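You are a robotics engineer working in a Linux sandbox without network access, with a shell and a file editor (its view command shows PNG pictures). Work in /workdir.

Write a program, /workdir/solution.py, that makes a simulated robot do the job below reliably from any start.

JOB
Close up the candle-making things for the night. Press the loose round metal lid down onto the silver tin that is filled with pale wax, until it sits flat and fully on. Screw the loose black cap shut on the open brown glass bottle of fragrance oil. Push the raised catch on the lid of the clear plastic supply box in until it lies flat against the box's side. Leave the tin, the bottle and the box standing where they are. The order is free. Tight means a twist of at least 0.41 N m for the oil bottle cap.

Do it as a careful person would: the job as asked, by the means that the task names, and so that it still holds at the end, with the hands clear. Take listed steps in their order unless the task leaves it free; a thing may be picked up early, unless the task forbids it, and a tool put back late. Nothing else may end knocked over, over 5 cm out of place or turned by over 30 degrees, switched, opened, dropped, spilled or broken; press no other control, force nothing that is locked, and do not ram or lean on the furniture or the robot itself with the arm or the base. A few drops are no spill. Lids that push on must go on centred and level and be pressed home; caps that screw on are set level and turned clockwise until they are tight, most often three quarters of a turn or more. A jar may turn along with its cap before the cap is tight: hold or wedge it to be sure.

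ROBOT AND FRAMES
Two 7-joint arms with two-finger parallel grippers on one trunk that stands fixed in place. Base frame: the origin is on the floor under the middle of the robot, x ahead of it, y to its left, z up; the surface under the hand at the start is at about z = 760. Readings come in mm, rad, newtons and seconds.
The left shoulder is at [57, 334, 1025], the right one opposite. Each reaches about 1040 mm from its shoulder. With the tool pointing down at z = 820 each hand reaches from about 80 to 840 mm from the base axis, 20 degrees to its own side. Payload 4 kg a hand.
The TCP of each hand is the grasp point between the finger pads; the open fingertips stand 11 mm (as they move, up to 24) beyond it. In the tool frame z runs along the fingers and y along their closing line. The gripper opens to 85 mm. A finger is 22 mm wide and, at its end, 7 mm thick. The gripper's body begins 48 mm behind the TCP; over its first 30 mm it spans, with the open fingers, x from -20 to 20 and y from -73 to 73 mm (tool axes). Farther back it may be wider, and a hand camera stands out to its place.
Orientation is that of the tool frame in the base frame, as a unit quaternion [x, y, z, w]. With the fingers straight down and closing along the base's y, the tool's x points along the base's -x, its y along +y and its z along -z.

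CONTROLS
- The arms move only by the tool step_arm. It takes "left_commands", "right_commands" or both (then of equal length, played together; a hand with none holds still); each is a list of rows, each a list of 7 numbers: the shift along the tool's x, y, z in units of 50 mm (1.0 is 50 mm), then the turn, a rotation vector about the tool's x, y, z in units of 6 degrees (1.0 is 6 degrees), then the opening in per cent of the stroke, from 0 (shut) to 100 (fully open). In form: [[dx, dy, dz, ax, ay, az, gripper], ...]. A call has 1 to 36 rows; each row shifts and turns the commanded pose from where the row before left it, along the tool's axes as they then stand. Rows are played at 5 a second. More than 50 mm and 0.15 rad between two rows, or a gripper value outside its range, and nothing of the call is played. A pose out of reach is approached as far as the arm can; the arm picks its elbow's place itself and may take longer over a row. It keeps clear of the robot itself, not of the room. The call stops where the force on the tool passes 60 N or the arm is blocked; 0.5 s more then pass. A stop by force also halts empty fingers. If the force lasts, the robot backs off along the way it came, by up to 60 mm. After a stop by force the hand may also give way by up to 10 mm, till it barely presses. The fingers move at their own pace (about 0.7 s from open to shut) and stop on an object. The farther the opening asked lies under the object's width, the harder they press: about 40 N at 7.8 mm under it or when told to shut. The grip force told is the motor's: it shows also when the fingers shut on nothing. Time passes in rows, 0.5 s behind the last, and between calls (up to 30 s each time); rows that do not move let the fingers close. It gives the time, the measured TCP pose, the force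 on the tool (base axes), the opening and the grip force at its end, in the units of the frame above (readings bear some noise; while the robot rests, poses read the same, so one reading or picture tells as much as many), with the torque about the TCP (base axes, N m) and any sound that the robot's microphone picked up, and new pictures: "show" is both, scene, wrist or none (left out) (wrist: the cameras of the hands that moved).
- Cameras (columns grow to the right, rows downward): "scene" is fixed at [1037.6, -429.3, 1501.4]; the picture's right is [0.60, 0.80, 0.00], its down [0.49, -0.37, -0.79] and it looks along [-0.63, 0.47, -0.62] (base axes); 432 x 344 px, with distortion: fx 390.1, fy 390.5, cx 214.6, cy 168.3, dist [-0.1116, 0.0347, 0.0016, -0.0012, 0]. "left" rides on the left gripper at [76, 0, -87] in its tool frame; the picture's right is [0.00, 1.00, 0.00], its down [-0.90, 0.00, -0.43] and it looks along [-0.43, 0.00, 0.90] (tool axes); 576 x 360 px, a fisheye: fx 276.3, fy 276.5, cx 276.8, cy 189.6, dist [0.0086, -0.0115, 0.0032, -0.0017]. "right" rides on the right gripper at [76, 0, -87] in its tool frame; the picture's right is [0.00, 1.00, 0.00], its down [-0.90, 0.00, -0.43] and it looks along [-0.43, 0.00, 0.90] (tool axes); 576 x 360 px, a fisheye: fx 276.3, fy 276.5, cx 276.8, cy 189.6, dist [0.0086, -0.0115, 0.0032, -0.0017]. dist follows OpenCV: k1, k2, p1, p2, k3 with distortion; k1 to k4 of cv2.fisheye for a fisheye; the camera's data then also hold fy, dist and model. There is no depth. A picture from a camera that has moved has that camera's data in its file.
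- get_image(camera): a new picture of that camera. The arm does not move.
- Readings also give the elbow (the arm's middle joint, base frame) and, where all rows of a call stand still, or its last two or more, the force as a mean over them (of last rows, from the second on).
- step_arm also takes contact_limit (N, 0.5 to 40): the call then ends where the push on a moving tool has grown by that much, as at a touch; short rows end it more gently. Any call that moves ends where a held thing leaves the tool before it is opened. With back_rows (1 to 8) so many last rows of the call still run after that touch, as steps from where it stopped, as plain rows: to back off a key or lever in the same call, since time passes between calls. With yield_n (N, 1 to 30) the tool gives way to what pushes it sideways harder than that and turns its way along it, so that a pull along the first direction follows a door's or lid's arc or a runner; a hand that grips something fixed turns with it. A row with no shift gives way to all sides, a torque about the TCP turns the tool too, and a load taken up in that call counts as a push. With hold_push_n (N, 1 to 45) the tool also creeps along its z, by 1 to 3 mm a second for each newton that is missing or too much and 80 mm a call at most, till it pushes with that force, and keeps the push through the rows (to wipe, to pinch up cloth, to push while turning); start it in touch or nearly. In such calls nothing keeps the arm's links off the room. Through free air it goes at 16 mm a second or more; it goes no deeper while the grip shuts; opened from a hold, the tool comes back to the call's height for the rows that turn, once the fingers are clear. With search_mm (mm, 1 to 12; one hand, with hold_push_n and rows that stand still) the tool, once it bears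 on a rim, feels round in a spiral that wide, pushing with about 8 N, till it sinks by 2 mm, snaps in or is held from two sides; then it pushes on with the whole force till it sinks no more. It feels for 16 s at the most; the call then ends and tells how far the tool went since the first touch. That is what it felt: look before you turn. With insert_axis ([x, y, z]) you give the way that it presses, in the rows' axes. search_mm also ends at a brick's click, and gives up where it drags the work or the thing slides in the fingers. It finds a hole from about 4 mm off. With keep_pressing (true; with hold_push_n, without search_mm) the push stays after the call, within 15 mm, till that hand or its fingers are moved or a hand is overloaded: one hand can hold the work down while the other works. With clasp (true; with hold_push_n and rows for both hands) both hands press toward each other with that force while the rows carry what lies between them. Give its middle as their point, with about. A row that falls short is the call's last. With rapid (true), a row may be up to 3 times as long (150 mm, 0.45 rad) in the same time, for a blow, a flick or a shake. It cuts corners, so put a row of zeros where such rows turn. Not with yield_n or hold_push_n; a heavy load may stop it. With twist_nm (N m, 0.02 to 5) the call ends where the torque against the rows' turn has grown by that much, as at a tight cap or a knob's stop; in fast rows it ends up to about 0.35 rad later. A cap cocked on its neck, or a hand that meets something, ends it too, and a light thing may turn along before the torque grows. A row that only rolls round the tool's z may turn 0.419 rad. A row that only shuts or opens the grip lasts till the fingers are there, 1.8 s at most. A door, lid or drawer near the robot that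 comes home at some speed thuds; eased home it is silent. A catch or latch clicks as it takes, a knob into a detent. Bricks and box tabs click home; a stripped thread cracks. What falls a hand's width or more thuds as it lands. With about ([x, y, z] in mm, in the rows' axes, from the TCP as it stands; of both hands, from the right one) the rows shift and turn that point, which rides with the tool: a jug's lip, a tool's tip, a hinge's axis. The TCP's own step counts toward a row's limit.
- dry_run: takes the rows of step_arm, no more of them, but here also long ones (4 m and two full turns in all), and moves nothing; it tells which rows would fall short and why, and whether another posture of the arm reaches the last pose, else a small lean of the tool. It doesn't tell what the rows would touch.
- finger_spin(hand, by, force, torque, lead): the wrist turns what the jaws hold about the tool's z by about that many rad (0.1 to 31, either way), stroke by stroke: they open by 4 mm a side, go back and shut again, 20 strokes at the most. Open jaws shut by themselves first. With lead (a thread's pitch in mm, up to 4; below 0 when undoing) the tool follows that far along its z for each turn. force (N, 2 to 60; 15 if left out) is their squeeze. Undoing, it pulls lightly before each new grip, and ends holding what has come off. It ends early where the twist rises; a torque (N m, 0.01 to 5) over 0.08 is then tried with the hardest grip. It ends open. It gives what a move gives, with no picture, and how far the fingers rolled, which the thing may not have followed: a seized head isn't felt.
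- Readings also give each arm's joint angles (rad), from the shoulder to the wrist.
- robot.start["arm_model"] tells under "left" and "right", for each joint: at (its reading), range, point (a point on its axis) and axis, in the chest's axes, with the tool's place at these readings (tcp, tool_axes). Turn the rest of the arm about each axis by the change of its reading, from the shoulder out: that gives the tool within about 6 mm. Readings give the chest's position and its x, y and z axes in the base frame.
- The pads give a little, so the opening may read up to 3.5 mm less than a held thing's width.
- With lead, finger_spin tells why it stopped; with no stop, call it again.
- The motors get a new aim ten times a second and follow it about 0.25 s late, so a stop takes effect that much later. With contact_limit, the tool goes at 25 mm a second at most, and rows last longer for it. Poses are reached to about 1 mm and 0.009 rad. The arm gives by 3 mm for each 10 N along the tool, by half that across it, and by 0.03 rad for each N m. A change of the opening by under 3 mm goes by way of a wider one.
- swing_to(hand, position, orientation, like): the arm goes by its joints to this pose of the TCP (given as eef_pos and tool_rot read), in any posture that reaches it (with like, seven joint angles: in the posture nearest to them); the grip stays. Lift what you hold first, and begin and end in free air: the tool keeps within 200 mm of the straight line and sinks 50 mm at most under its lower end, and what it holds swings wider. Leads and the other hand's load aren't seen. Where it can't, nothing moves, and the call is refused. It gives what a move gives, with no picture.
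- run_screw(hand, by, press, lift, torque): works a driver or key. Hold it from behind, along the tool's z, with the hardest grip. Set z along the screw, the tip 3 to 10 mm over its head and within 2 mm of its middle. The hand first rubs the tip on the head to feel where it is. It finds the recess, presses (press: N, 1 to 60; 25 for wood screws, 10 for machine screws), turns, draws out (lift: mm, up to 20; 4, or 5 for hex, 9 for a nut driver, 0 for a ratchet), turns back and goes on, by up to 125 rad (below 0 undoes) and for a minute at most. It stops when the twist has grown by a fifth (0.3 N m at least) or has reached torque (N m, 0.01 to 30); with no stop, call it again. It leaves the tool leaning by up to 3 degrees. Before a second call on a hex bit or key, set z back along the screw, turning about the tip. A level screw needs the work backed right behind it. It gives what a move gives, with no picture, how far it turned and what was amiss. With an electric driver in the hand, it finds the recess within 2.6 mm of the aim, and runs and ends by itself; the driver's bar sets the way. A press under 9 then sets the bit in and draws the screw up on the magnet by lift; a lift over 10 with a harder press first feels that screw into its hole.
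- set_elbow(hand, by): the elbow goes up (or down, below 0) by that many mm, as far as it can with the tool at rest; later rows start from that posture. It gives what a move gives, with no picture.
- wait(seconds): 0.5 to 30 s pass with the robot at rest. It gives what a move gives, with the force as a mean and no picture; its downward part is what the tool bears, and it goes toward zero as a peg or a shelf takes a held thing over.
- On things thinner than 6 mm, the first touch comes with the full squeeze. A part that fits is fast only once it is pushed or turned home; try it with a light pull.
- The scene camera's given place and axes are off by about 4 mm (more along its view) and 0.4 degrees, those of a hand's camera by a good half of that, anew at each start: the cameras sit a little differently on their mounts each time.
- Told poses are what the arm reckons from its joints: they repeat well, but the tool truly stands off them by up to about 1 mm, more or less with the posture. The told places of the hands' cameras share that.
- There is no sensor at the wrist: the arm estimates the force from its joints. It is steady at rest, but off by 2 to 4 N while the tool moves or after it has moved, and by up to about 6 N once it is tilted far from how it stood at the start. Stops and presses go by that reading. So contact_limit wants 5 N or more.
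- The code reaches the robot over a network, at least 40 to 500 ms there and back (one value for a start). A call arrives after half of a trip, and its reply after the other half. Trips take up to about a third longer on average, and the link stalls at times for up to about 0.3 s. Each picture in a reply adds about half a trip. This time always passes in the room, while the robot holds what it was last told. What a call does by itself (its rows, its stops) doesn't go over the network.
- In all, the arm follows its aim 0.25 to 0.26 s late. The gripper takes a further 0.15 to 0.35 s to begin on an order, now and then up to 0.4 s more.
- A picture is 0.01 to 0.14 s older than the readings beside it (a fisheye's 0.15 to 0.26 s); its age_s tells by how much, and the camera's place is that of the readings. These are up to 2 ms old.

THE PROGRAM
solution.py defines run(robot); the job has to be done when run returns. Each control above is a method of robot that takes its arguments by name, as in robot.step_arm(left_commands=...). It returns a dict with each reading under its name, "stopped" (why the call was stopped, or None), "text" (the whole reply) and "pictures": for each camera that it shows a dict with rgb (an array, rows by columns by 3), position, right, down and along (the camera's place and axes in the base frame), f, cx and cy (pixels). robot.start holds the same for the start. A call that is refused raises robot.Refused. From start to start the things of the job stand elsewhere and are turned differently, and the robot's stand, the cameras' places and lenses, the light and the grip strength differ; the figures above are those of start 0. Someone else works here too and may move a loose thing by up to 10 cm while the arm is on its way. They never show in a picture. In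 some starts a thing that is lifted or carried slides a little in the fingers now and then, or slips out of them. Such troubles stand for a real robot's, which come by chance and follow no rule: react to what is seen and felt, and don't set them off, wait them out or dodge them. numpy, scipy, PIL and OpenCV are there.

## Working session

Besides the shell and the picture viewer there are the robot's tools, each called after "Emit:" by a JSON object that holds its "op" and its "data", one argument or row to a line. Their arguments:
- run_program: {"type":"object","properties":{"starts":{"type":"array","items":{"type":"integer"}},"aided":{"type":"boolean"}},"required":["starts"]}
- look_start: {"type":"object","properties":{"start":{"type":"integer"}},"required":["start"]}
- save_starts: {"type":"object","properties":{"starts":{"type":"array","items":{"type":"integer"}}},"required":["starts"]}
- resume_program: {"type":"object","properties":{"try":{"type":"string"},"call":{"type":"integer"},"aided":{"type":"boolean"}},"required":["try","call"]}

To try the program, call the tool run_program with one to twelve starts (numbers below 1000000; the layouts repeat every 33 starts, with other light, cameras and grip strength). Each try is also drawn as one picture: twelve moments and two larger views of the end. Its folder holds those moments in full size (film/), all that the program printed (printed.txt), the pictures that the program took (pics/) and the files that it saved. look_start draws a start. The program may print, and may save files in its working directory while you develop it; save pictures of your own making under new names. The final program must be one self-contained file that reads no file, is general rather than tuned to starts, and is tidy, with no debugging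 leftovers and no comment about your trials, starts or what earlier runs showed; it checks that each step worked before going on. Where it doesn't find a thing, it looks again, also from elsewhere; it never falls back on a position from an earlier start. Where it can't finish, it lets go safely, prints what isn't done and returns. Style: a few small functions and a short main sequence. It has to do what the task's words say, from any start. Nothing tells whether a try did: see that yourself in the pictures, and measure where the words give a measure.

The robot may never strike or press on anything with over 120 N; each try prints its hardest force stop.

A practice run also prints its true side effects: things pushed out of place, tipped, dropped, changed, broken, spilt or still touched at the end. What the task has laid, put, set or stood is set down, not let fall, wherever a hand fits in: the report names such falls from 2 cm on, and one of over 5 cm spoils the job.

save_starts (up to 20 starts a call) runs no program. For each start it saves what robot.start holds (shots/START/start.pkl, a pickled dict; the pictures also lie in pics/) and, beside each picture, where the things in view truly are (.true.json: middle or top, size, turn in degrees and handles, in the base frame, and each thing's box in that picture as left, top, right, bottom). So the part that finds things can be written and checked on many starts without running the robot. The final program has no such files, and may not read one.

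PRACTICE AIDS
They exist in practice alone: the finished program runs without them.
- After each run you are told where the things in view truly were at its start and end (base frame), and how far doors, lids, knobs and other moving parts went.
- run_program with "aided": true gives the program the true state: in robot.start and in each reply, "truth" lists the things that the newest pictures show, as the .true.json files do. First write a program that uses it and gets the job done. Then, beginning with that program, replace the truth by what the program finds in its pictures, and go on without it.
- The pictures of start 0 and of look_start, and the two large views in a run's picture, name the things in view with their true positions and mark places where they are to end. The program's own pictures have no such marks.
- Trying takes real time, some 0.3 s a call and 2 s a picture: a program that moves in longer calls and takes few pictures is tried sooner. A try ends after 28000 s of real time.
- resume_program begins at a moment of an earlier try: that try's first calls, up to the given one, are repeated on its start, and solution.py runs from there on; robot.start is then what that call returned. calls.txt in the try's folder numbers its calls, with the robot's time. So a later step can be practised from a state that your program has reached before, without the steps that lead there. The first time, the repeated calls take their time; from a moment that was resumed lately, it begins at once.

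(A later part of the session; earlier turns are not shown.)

```bash
cd /workdir; cut -c1-250 runs/020_start0/log.txt; echo ------; cut -c1-250 runs/020_start3/log.txt
```

```text
survey | tin 0.86/0.41 e2 | box 0.76/0.46 e1 | bottle 0.79/0.45 e3 | lid 0.61/0.20 e2 | cap 0.93/0.40 e2
tin lid by left 20
   [16] fit tin lid 360 0.51 moved [-1.2  1.8  0. ] err [0.3 1.3 0. ]
[20] gripped 68.8 [ 0.  -0.3  0.1] 
   [23] fit tin 360 0.50 moved [2.  0.2 0. ] err [0.5 0.7 0. ]
   [23] fit tin lid 282 0.57 moved [-1.2 -0.1 -8.4] err [-0.8 -0.4 -7. ]
   [26] fit tin 151 0.51 moved [-1.5  0.2  0. ] err [-1.  1.  0.]
[29] sunk 7.1 True [ 0.2 -0.3 -7.1] lid [675, 145, 810] y-93 t0; candle [673, 145, 782] y113 t0; cap [580, 30, 766] y-90 t0; bottle [741, -8, 800] y19 t0; catch [606, -220, 812] a80.0
   [33] fit tin lid 360 0.52 moved [ 0.8  0.1 -1.2] err [-0.7 -0.2 -3.2]
   >> [42] heard: snap
[55] heights left 8 [ 4.4 -0.8 -0.9 -1.  -1. ]  lid [674, 144, 800] y-96 t0; candle [674, 144, 782] y114 t0; cap [580, 30, 766] y-90 t0; bottle [741, -8, 800] y19 t0; catch [606, -220, 812] a80.0
!! Trouble with pressing the lid on the tin: the lid does not sit flat and fully on
survey | tin 0.76/0.25 e4 | box 0.76/0.47 e2 | bottle 0.79/0.46 e3 | lid 0.20/0.19 e162 | cap 0.93/0.40 e2
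bottle cap by left 20
   [71] fit bottle cap 360 0.81 moved [ 2.1 -0.4  0. ] err [0.6 1.1 0. ]
[77] gripped 29.7 [ 0.1 -0.   0.4] 
   [80] fit oil bottle 360 0.97 moved [ 2.4 -1.1  0. ] err [0.4 0.9 0. ]
   [80] fit bottle cap 282 0.97 moved [0.  0.6 1.2] err [-0.2  0.5 -1.3]
   [83] fit oil bottle 151 0.98 moved [ 0.  -0.2  0. ] err [0.4 0.7 0. ]
[86] sunk 6.1 True [ 0.4 -0.4 -6.1] lid [674, 144, 800] y-96 t0; candle [674, 144, 782] y114 t0; cap [741, -9, 840] y-86 t0; bottle [741, -9, 800] y19 t0; catch [606, -220, 812] a80.0
holder cost 37.7
hold by left -15 90 40 20
   [93] fit oil bottle 360 0.97 moved [-1.1 -1.5  0. ] err [-0.8  0.3  0. ]
   ahead [-1.41 -1.35]
[120] stroke w 29.7 f 39.7 idle -0.22 z -0.1 F [-4.  0.  8.] [0.28, 0.31, 0.01]  
[129] stroke w 29.7 f 39.7 idle -0.22 z -0.3 F [-4. -1. 10.] [-0.02, 0.05, 0.02]  
[139] stroke w 29.7 f 39.7 idle -0.22 z -0.0 F [-3.  0.  7.] [0.27, -0.04, 0.09]  
[150] stroke w 29.7 f 40.4 idle -0.22 z -0.4 F [-2.  0.  8.] [0.35, -0.01, 0.05]  
[158] stroke w 29.2 f 39.4 idle -0.22 z 0.4 F [-4. -2. 11.] [0.17, 0.08]  
[166] stroke w 29.7 f 39.6 idle -0.22 z -0.7 F [-4.  0.  7.] [0.13, 0.04]  
[174] stroke w 29.7 f 40.4 idle -0.22 z -0.9 F [-3.  1.  8.] [0.18, 0.09]  
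[183] stroke w 29.7 f 40.0 idle -0.22 z -0.1 F [-4.  1.  8.] [0.25, 0.22, 0.13]  
[193] stroke w 29.2 f 40.0 idle -0.22 z -0.5 F [-3.  0.  7.] [0.07, 0.01, 0.13]  
[202] stroke w 29.7 f 39.7 idle -0.22 z -0.6 F [-4.  2.  5.] [0.02, 0.12]  
[210] stroke w 29.7 f 39.8 idle -0.22 z -0.4 F [-4.  1.  7.] [0.1, -0.04]  
[219] stroke w 29.7 f 39.4 idle -0.22 z -0.4 F [-3.  0.  7.] [0.34, 0.03, 0.08]  
[227] stroke w 29.2 f 40.0 idle -0.22 z -0.1 F [-2.  0.  6.] [-0.12, 0.32]  
[237] stroke w 29.7 f 39.4 idle -0.22 z -0.0 F [-2. -1.  6.] [0.25, 0.07, 0.15, 0.09]  
[246] stroke w 29.7 f 39.9 idle -0.22 z -0.7 F [-3.  0.  7.] [0.24, 0.21, 0.09]  
[257] stroke w 29.7 f 40.0 idle -0.22 z -0.6 F [-3.  2.  7.] [0.13, -0.06, 0.2]  
[267] stroke w 29.7 f 39.6 idle -0.22 z -0.5 F [-2.  1.  7.] [0.23, -0.07, -0.06, 0.2]  
[278] stroke w 29.2 f 39.6 idle -0.22 z -0.3 F [-3. -1.  8.] [0.39, 0.47, 0.49, 0.78]  lid [674, 144, 800] y-96 t0; candle [674, 144, 782] y114 t0; cap [741, -9, 837] y-80 t0; bottle [741, -9, 800] y18 t0; catch [606, -220, 812] a80.0
survey | tin 0.76/0.26 e4 | box 0.80/0.46 e1 | bottle 0.74/0.46 e2 | lid 0.20/0.19 e416 | cap 0.42/0.31 e343
   [305] fit supply box 0 0.98 moved [-1.  -1.6  0. ] err [-1.5 -0.6  0. ]
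box held left [  4.7 -62.5  40. ]
[311] box top 0.4  
[313] down [-1.3  0.6  1. ] 
[314] pushed [11.  -0.1  0.1] 
   [324] fit supply box 0 0.87 moved [2.7 0.3 0.6] err [-1.8  1.8  0. ]
   tab -0.03
survey | tin 0.75/0.24 e3 | box 0.64/0.45 e5 | bottle 0.73/0.46 e2 | lid 0.20/0.19 e260 | cap 0.42/0.40 e343
survey | tin 0.75/0.31 e4 | box 0.59/0.45 e5 | bottle 0.73/0.51 e2 | lid 0.23/0.21 e584 | cap 0.63/0.37 e522
   [357] fit tin lid 360 0.53 moved [ 3.4 -1.8 -4.1] err [0.9 1.2 0.9]
[379] heights left 8 [-0.7 -0.7 -0.8 -0.8 -0.9]  lid [676, 144, 800] y-96 t0; candle [676, 144, 782] y114 t0; cap [741, -9, 837] y-78 t0; bottle [741, -9, 800] y20 t0; catch [609, -222, 812] a-0.0
END lid [676, 144, 800] y-96 t0; candle [676, 144, 782] y114 t0; cap [741, -9, 837] y-78 t0; bottle [741, -9, 800] y20 t0; catch [609, -222, 812] a-0.0 t 548.6
------
survey | tin 0.93/0.44 e2 | box 0.84/0.48 e1 | bottle 0.82/0.48 e0 | lid 0.64/0.22 e1 | cap 0.92/0.43 e0
tin lid by left 20
   [16] fit tin lid 360 0.52 moved [ 0.2 -0.9  0. ] err [0.2 0.1 0. ]
[20] gripped 68.9 [-0.4  0.2  0.2] 
   [23] fit tin 360 0.54 moved [ 0.5 -2.2  0. ] err [-1.  -1.2  0. ]
   [23] fit tin lid 282 0.61 moved [-0.5  0.8 -2.8] err [-1.  -0.1 -1.7]
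   [26] fit tin 151 0.60 moved [-0.8  1.8  0. ] err [-1.7  0.5  0. ]
[30] sunk 1.3 True [ 0.7 -0.6 -1.3] lid [713, 33, 811] y-99 t1; candle [712, 35, 782] y123 t0; cap [580, 30, 766] y-90 t0; bottle [588, -75, 800] y-108 t0; catch [606, -220, 812] a80.0
   [34] fit tin lid 360 0.54 moved [ 1.  -1.   3.5] err [-1.  -1.2 -1.5]
[56] heights left 14 [ 5.4  8.   7.4  4.2 -0.3]  lid [716, 33, 808] y-102 t19; candle [710, 38, 782] y123 t0; cap [580, 30, 766] y-90 t0; bottle [588, -75, 800] y-108 t0; catch [606, -220, 812] a80.0
!! Trouble with pressing the lid on the tin: the lid does not sit flat and fully on
survey | tin 0.52/0.25 e7 | box 0.81/0.48 e5 | bottle 0.83/0.49 e2 | lid 0.21/0.20 e156 | cap 0.94/0.42 e2
bottle cap by left 20
   [72] fit bottle cap 360 0.86 moved [ 1.1 -0.1  0. ] err [-0.4 -0.1  0. ]
[78] gripped 29.7 [0.1 0.7 0.6] 
   [81] fit oil bottle 360 0.97 moved [ 0.6 -2.7  0. ] err [ 0.1 -1.2  0. ]
   [81] fit bottle cap 282 0.96 moved [ 1.4 -0.5  3.3] err [-0.5 -0.8 -0.5]
   [84] fit oil bottle 151 0.98 moved [-0.6  0.5  0. ] err [-0.5 -0.7  0. ]
[87] sunk 6.5 True [ 1.  -0.6 -6.5] lid [716, 33, 808] y-102 t19; candle [710, 38, 782] y123 t0; cap [589, -76, 840] y-97 t1; bottle [589, -76, 800] y-107 t1; catch [606, -220, 812] a80.0
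holder cost 20.7
hold by left -80 100 16 45
   [94] fit oil bottle 360 0.96 moved [2.1 1.  0. ] err [1.3 0.8 0. ]
   ahead [-1.25 -1.08]
[122] stroke w 29.7 f 32.5 idle 0.07 z -0.8 F [-1. -1. 11.] [-0.07, -0.25, -0.18, -0.36, -0.37]  
[134] stroke w 29.7 f 33.0 idle 0.07 z -0.0 F [-4. -1. 10.] [0.13, 0.07, -0.07, -0.08, -0.15]  
[145] stroke w 29.3 f 32.8 idle 0.07 z -0.7 F [-0.  1. 10.] [-0.15, -0.0, -0.15, -0.1, -0.07]  
[156] stroke w 29.7 f 32.6 idle 0.07 z 0.2 F [-1. -0. 10.] [-0.21, -0.06, -0.15, -0.12, -0.12]  
[167] stroke w 29.7 f 33.2 idle 0.07 z -0.1 F [-1.  0. 11.] [-0.12, -0.01, 0.03, -0.08, -0.06]  
[178] stroke w 29.7 f 32.6 idle 0.07 z 0.4 F [-2.  0. 12.] [0.01, 0.04, 0.09, -0.04, -0.07]  
[190] stroke w 29.3 f 33.6 idle 0.07 z -0.2 F [-2. -1.  9.] [-0.29, -0.12, -0.12, -0.17, -0.24]  
[202] stroke w 29.7 f 33.0 idle 0.07 z -0.6 F [-2.  1.  9.] [-0.2, 0.02, 0.32, 0.39, 0.18, 0.42]  
[215] stroke w 29.7 f 33.1 idle 0.07 z -0.5 F [-2. -1. 11.] [0.54, 0.39, 0.33, 0.67, 0.71, 0.68]  lid [716, 33, 808] y-102 t19; candle [710, 38, 782] y123 t0; cap [590, -73, 837] y-107 t0; bottle [590, -73, 800] y-117 t0; catch [606, -220, 812] a80.0
survey | tin 0.51/0.25 e7 | box 0.85/0.46 e5 | bottle 0.75/0.48 e4 | lid 0.20/0.19 e511 | cap 0.44/0.37 e457
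   [242] fit supply box 0 0.98 moved [-0.6  4.7 -0.1] err [ 0.4 -0.3 -0.1]
box held left [  4.7 -62.4  40. ]
[249] box top -0.5  
[251] down [ 0.4 -0.  -0.2] 
[252] pushed [13.2 -0.9  0.1] 
   [262] fit supply box 0 0.84 moved [ 3.6 -2.2  2. ] err [0.  0.4 0.2]
   tab -0.03
survey | tin 0.52/0.25 e7 | box 0.49/0.48 e2 | bottle 0.74/0.48 e4 | lid 0.21/0.19 e511 | cap 0.45/0.36 e455
survey | tin 0.51/0.28 e7 | box 0.46/0.43 e21 | bottle 0.74/0.51 e2 | lid 0.21/0.21 e343 | cap 0.56/0.42 e562
   [294] fit tin lid 360 0.52 moved [-0.8 -3.6  0.2] err [-0.3 -0.6 -2.8]
[316] heights left 14 [  6.    9.8   7.9   3.1 -21. ]  lid [724, 31, 795] y-108 t73; candle [697, 45, 782] y124 t0; cap [591, -73, 837] y-105 t0; bottle [591, -73, 800] y-116 t0; catch [610, -223, 812] a-0.0
!! Trouble with pressing the lid on the tin: the lid does not sit flat and fully on
survey | tin 0.64/0.24 e2 | box 0.49/0.45 e2 | bottle 0.75/0.48 e4 | lid 0.22/0.19 e508 | cap 0.44/0.37 e455
survey | tin 0.66/0.29 e2 | box 0.47/0.45 e18 | bottle 0.74/0.52 e2 | lid 0.23/0.23 e415 | cap 0.58/0.42 e561
   [348] fit tin lid 360 0.39 moved [ 1.4 -1.8 -7.4] err [-27.1  12.2   2.6]
[370] heights left 8 [18.8 -8.4 -5.3 -5.5 -4.6]  lid [774, 10, 766] y-128 t180; candle [704, 40, 782] y123 t0; cap [591, -73, 837] y-105 t0; bottle [591, -73, 800] y-116 t0; catch [610, -223, 812] a-0.0
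!! Trouble with pressing the lid on the tin: the lid does not sit flat and fully on
!! Not done: pressing the lid on the tin
END lid [774, 10, 766] y-128 t180; candle [704, 40, 782] y123 t0; cap [591, -73, 837] y-105 t0; bottle [591, -73, 800] y-116 t0; catch [610, -223, 812] a-0.0 t 580.1
```

```bash
cd /workdir; grep -h -E "sunk|heights|snap" runs/014_*/log.txt | grep -v "cap \[[0-9]*, -*[0-9]*, 84" | cut -c1-170 | head -70; grep -l search_mm runs/*/solution.py; ls runs
```

```text
[25] sunk 7.8 True [ 0.6  0.2 -7.8] lid [828, 285, 802] y-80 t1; candle [828, 285, 782] y-20 t0; cap [680, 30, 766] y-90 t0; bottle [819, 156, 800] y-49 t0; catch [706, -
   >> [35] heard: snap
heights left 20 [-0.2  0.2  0.1  0.1  0.1]
[237] sunk -0.5 True [ 0.8 -0.1  0.5] lid [768, 60, 810] y-96 t0; candle [768, 59, 782] y-167 t0; cap [718, -91, 837] y-86 t0; bottle [718, -91, 800] y147 t0; catch [710,
[245] sunk -0.1 True [ 0.9 -0.2  0.1] lid [769, 59, 810] y-96 t0; candle [767, 59, 782] y-167 t0; cap [718, -91, 837] y-86 t0; bottle [718, -91, 800] y147 t0; catch [710,
[253] sunk -0.2 True [1.3 0.2 0.2] lid [768, 61, 810] y-96 t0; candle [768, 60, 782] y-167 t0; cap [718, -91, 837] y-86 t0; bottle [718, -91, 800] y147 t0; catch [710, -2
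[261] sunk 0.2 True [ 1.  -0.4 -0.2] lid [769, 60, 810] y-95 t0; candle [768, 59, 782] y-167 t0; cap [718, -91, 837] y-86 t0; bottle [718, -91, 800] y147 t0; catch [710, 
[269] sunk -0.3 True [ 0.4 -0.3  0.3] lid [768, 59, 810] y-95 t1; candle [768, 59, 782] y-167 t0; cap [718, -91, 837] y-86 t0; bottle [718, -91, 800] y147 t0; catch [710,
[300] sunk -0.8 True [ 1.2 -1.   0.8] lid [770, 58, 810] y-95 t1; candle [769, 59, 782] y-167 t0; cap [718, -91, 837] y-86 t0; bottle [718, -91, 800] y147 t0; catch [710,
[309] sunk -0.6 True [1.  0.1 0.6] lid [769, 59, 811] y-95 t1; candle [769, 59, 782] y-166 t0; cap [718, -91, 837] y-86 t0; bottle [718, -91, 800] y147 t0; catch [710, -2
[317] sunk -0.6 True [0.3 0.1 0.6] lid [770, 59, 811] y-95 t1; candle [770, 58, 782] y-166 t0; cap [718, -91, 837] y-86 t0; bottle [718, -91, 800] y147 t0; catch [710, -2
[325] sunk -0.3 True [1.2 0.5 0.3] lid [771, 58, 810] y-96 t1; candle [770, 59, 782] y-166 t0; cap [718, -91, 837] y-86 t0; bottle [718, -91, 800] y147 t0; catch [710, -2
[333] sunk -1.0 True [0.6 0.4 1. ] lid [771, 60, 811] y-95 t1; candle [769, 59, 782] y-166 t0; cap [718, -91, 837] y-86 t0; bottle [718, -91, 800] y147 t0; catch [710, -2
[25] sunk 3.4 True [ 0.6 -0.5 -3.4] lid [729, 180, 809] y-89 t3; candle [729, 179, 782] y-173 t0; cap [580, 80, 766] y-90 t0; bottle [621, -7, 800] y53 t0; catch [606, -1
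   >> [35] heard: snap
heights left 8 [-0.8 -0.8 -0.7 -0.8 -0.8]
[25] sunk 0.4 True [ 0.9  0.6 -0.4] lid [722, 279, 810] y-82 t1; candle [721, 278, 782] y91 t0; cap [630, 30, 766] y-90 t0; bottle [640, 91, 800] y127 t0; catch [656, -22
[33] sunk -1.0 True [ 0.2 -0.5  1. ] lid [719, 277, 811] y-81 t1; candle [720, 278, 782] y91 t0; cap [630, 30, 766] y-90 t0; bottle [640, 91, 800] y127 t0; catch [656, -2
[41] sunk -0.2 True [0.4 0.6 0.2] lid [719, 278, 810] y-81 t0; candle [720, 278, 782] y91 t0; cap [630, 30, 766] y-90 t0; bottle [640, 91, 800] y127 t0; catch [656, -220,
[49] sunk 0.3 True [ 1.2  0.7 -0.3] lid [721, 279, 810] y-81 t1; candle [720, 278, 782] y91 t0; cap [630, 30, 766] y-90 t0; bottle [640, 91, 800] y127 t0; catch [656, -22
[57] sunk -0.7 True [0.7 0.4 0.7] lid [720, 278, 811] y-81 t1; candle [721, 278, 782] y91 t0; cap [630, 30, 766] y-90 t0; bottle [640, 91, 800] y127 t0; catch [656, -220,
[265] sunk -0.2 True [1.9 0.1 0.2] lid [723, 278, 810] y-81 t1; candle [721, 278, 782] y91 t0; cap [640, 92, 837] y-102 t0; bottle [640, 92, 800] y127 t0; catch [659, -22
[274] sunk -0.0 True [0.9 0.1 0. ] lid [721, 278, 810] y-81 t3; candle [720, 279, 782] y91 t0; cap [640, 92, 837] y-102 t0; bottle [640, 92, 800] y127 t0; catch [659, -22
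[282] sunk -1.3 True [ 0.8 -0.1  1.3] lid [719, 279, 811] y-81 t2; candle [719, 279, 782] y92 t0; cap [640, 92, 837] y-102 t0; bottle [640, 92, 800] y127 t0; catch [659, 
[290] sunk -1.4 True [ 0.8 -0.5  1.4] lid [720, 279, 811] y-80 t2; candle [720, 279, 782] y92 t0; cap [640, 92, 837] y-102 t0; bottle [640, 92, 800] y127 t0; catch [659, 
[300] sunk -1.1 True [1.  0.1 1.1] lid [722, 279, 811] y-80 t2; candle [720, 279, 782] y92 t0; cap [640, 92, 837] y-102 t0; bottle [640, 92, 800] y127 t0; catch [659, -22
[330] sunk -0.2 True [1.  0.  0.2] lid [720, 279, 810] y-80 t1; candle [719, 279, 782] y91 t0; cap [640, 92, 837] y-102 t0; bottle [640, 92, 800] y127 t0; catch [659, -22
[339] sunk -0.3 True [ 1.2 -0.7  0.3] lid [720, 278, 810] y-80 t0; candle [720, 279, 782] y91 t0; cap [640, 92, 837] y-102 t0; bottle [640, 92, 800] y127 t0; catch [659, 
[347] sunk -1.0 True [ 1.2 -0.1  1. ] lid [719, 279, 811] y-80 t1; candle [720, 279, 782] y92 t0; cap [640, 92, 837] y-102 t0; bottle [640, 92, 800] y127 t0; catch [659, 
[355] sunk -0.6 True [ 0.9 -0.1  0.6] lid [721, 278, 810] y-79 t1; candle [720, 279, 782] y92 t0; cap [640, 92, 837] y-102 t0; bottle [640, 92, 800] y127 t0; catch [659, 
[363] sunk -0.9 True [0.5 0.  0.9] lid [720, 278, 810] y-80 t1; candle [719, 278, 782] y92 t0; cap [640, 92, 837] y-102 t0; bottle [640, 92, 800] y127 t0; catch [659, -22
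   >> [26] heard: snap
[27] sunk 10.2 True [  1.2  -0.2 -10.2] lid [750, 189, 801] y-112 t0; candle [750, 189, 782] y38 t0; cap [630, 30, 766] y-90 t0; bottle [710, 97, 800] y-102 t0; catch [65
heights left 8 [-0.8 -0.7 -0.8 -0.7 -0.8]
[25] sunk -0.1 True [ 0.6 -0.5  0.1] lid [713, 34, 810] y-99 t1; candle [712, 35, 782] y124 t0; cap [580, 30, 766] y-90 t0; bottle [588, -75, 800] y-108 t0; catch [606, -
[33] sunk 0.2 True [ 0.2 -0.2 -0.2] lid [713, 34, 810] y-100 t1; candle [712, 35, 782] y124 t0; cap [580, 30, 766] y-90 t0; bottle [588, -75, 800] y-108 t0; catch [606, -
[42] sunk -0.5 True [ 1.8 -0.2  0.5] lid [713, 36, 811] y-99 t1; candle [712, 34, 782] y124 t0; cap [580, 30, 766] y-90 t0; bottle [588, -75, 800] y-108 t0; catch [606, -
[50] sunk -0.1 True [ 1.4 -0.4  0.1] lid [714, 34, 810] y-99 t0; candle [713, 34, 782] y124 t0; cap [580, 30, 766] y-90 t0; bottle [588, -75, 800] y-108 t0; catch [606, -
[58] sunk -0.5 True [ 1.  -0.4  0.5] lid [714, 34, 810] y-100 t0; candle [712, 34, 782] y123 t0; cap [580, 30, 766] y-90 t0; bottle [588, -75, 800] y-108 t0; catch [606, 
[275] sunk 0.2 True [ 1.2 -0.6 -0.2] lid [712, 34, 810] y-99 t0; candle [712, 35, 782] y123 t0; cap [589, -75, 837] y-94 t0; bottle [589, -75, 800] y-109 t0; catch [610, 
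[283] sunk -0.3 True [ 0.2 -0.4  0.3] lid [712, 34, 810] y-99 t1; candle [711, 35, 782] y124 t0; cap [589, -75, 837] y-94 t0; bottle [589, -75, 800] y-109 t0; catch [610,
[291] sunk -0.3 True [0.8 0.5 0.3] lid [712, 36, 810] y-99 t1; candle [711, 35, 782] y123 t0; cap [589, -75, 837] y-94 t0; bottle [589, -75, 800] y-109 t0; catch [610, -2
[300] sunk -0.2 True [ 1.5 -0.2  0.2] lid [713, 36, 810] y-100 t1; candle [711, 35, 782] y123 t0; cap [589, -75, 837] y-94 t0; bottle [589, -75, 800] y-109 t0; catch [610
[308] sunk -0.9 True [ 0.1 -0.8  0.9] lid [710, 35, 810] y-99 t1; candle [710, 36, 782] y123 t0; cap [589, -75, 837] y-94 t0; bottle [589, -75, 800] y-109 t0; catch [610,
[338] sunk -0.6 True [ 0.9 -0.7  0.6] lid [709, 35, 810] y-100 t0; candle [709, 36, 782] y123 t0; cap [589, -75, 837] y-94 t0; bottle [589, -75, 800] y-109 t0; catch [610
[346] sunk -0.5 True [ 0.5 -0.3  0.5] lid [710, 35, 810] y-100 t0; candle [710, 36, 782] y123 t0; cap [589, -75, 837] y-94 t0; bottle [589, -75, 800] y-109 t0; catch [610
[354] sunk -0.4 True [1.  0.2 0.4] lid [711, 36, 810] y-100 t1; candle [710, 36, 782] y124 t0; cap [589, -75, 837] y-94 t0; bottle [589, -75, 800] y-109 t0; catch [610, -
[362] sunk -0.2 True [ 0.7 -0.4  0.2] lid [710, 36, 810] y-100 t0; candle [710, 36, 782] y123 t0; cap [589, -75, 837] y-94 t0; bottle [589, -75, 800] y-109 t0; catch [610
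[370] sunk -0.2 True [0.6 0.  0.2] lid [710, 36, 810] y-99 t0; candle [710, 35, 782] y123 t0; cap [589, -75, 837] y-94 t0; bottle [589, -75, 800] y-109 t0; catch [610, -2
[25] sunk 0.0 True [1.4 0.3 0. ] lid [739, 269, 810] y-81 t0; candle [738, 269, 782] y-99 t0; cap [630, 30, 766] y-90 t0; bottle [744, -38, 800] y177 t0; catch [656, -220
[33] sunk -0.4 True [1.1 0.6 0.4] lid [739, 270, 810] y-81 t0; candle [739, 269, 782] y-99 t0; cap [630, 30, 766] y-90 t0; bottle [744, -38, 800] y177 t0; catch [656, -22
[41] sunk -0.2 True [1.8 0.1 0.2] lid [740, 269, 810] y-81 t0; candle [739, 269, 782] y-99 t0; cap [630, 30, 766] y-90 t0; bottle [744, -38, 800] y177 t0; catch [656, -22
[49] sunk -0.2 True [ 0.8 -0.4  0.2] lid [739, 269, 810] y-81 t0; candle [738, 269, 782] y-99 t0; cap [630, 30, 766] y-90 t0; bottle [744, -38, 800] y177 t0; catch [656, 
[58] sunk -0.2 True [0.2 0.3 0.2] lid [738, 270, 810] y-81 t1; candle [738, 269, 782] y-99 t0; cap [630, 30, 766] y-90 t0; bottle [744, -38, 800] y177 t0; catch [656, -22
[271] sunk -0.5 True [0.9 0.1 0.5] lid [739, 269, 811] y-81 t1; candle [739, 269, 782] y-99 t0; cap [743, -38, 837] y-97 t0; bottle [743, -38, 800] y178 t0; catch [659, -
[279] sunk -0.6 True [ 0.7 -0.1  0.6] lid [740, 269, 810] y-81 t0; candle [739, 269, 782] y-99 t0; cap [743, -38, 837] y-97 t0; bottle [743, -38, 800] y178 t0; catch [659
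[287] sunk -0.5 True [ 1.1 -0.9  0.5] lid [740, 268, 810] y-81 t0; candle [739, 269, 782] y-99 t0; cap [743, -38, 837] y-97 t0; bottle [743, -38, 800] y178 t0; catch [659
[295] sunk 0.2 True [ 0.9 -0.4 -0.2] lid [740, 269, 810] y-81 t0; candle [739, 269, 782] y-99 t0; cap [743, -38, 837] y-97 t0; bottle [743, -38, 800] y178 t0; catch [659,
[303] sunk -0.5 True [ 0.5 -0.3  0.5] lid [739, 270, 811] y-81 t1; candle [738, 270, 782] y-100 t0; cap [743, -38, 837] y-97 t0; bottle [743, -38, 800] y178 t0; catch [65
[334] sunk -0.6 True [0.2 0.3 0.6] lid [738, 270, 810] y-81 t1; candle [739, 270, 782] y-100 t0; cap [743, -38, 837] y-97 t0; bottle [743, -38, 800] y178 t0; catch [659, 
[342] sunk -0.1 True [ 0.2 -0.4  0.1] lid [739, 270, 810] y-80 t0; candle [739, 270, 782] y-100 t0; cap [743, -38, 837] y-97 t0; bottle [743, -38, 800] y178 t0; catch [65
[350] sunk -0.5 True [ 0.9 -0.4  0.5] lid [740, 270, 810] y-80 t0; candle [739, 270, 782] y-100 t0; cap [743, -38, 837] y-97 t0; bottle [743, -38, 800] y178 t0; catch [65
[358] sunk -0.4 True [0.7 0.6 0.4] lid [740, 271, 810] y-81 t0; candle [738, 270, 782] y-100 t0; cap [743, -38, 837] y-97 t0; bottle [743, -38, 800] y178 t0; catch [659, 
[366] sunk 0.2 True [ 0.4  0.  -0.2] lid [739, 270, 810] y-81 t0; candle [739, 270, 782] y-100 t0; cap [743, -38, 837] y-97 t0; bottle [743, -38, 800] y178 t0; catch [659
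   >> [24] heard: snap
[25] sunk 8.9 True [ 2.1 -0.3 -8.9] lid [796, 51, 801] y-96 t2; candle [796, 51, 783] y176 t2; cap [630, 30, 766] y-90 t0; bottle [603, -76, 800] y66 t0; catch [656, -220
heights left 26 [0.7 0.8 0.7 0.6 0.5]
[25] sunk 0.1 True [ 0.3  0.3 -0.1] lid [715, 51, 810] y-96 t0; candle [716, 51, 782] y102 t0; cap [580, -20, 766] y-90 t0; bottle [635, -55, 800] y-162 t0; catch [606, -
[34] sunk 0.3 True [ 1.6 -0.4 -0.3] lid [718, 51, 810] y-96 t2; candle [716, 51, 782] y102 t0; cap [580, -20, 766] y-90 t0; bottle [635, -55, 800] y-162 t0; catch [606, -
[43] sunk -0.4 True [ 0.9 -0.2  0.4] lid [716, 54, 810] y-97 t0; candle [716, 52, 782] y101 t0; cap [580, -20, 766] y-90 t0; bottle [635, -55, 800] y-162 t0; catch [606, 
002_start1
004_start3
005_start3
006_start7
007_start7
008_start7
009_start7
010_start11
011_start0
012_start0
012_start1
013_start1
014_start10
014_start11
014_start12
014_start13
014_start2
014_start3
014_start4
014_start5
014_start6
014_start7
014_start8
014_start9
015_start5
016_start5
017_start5
018_start5
019_start5
020_start0
020_start3
```

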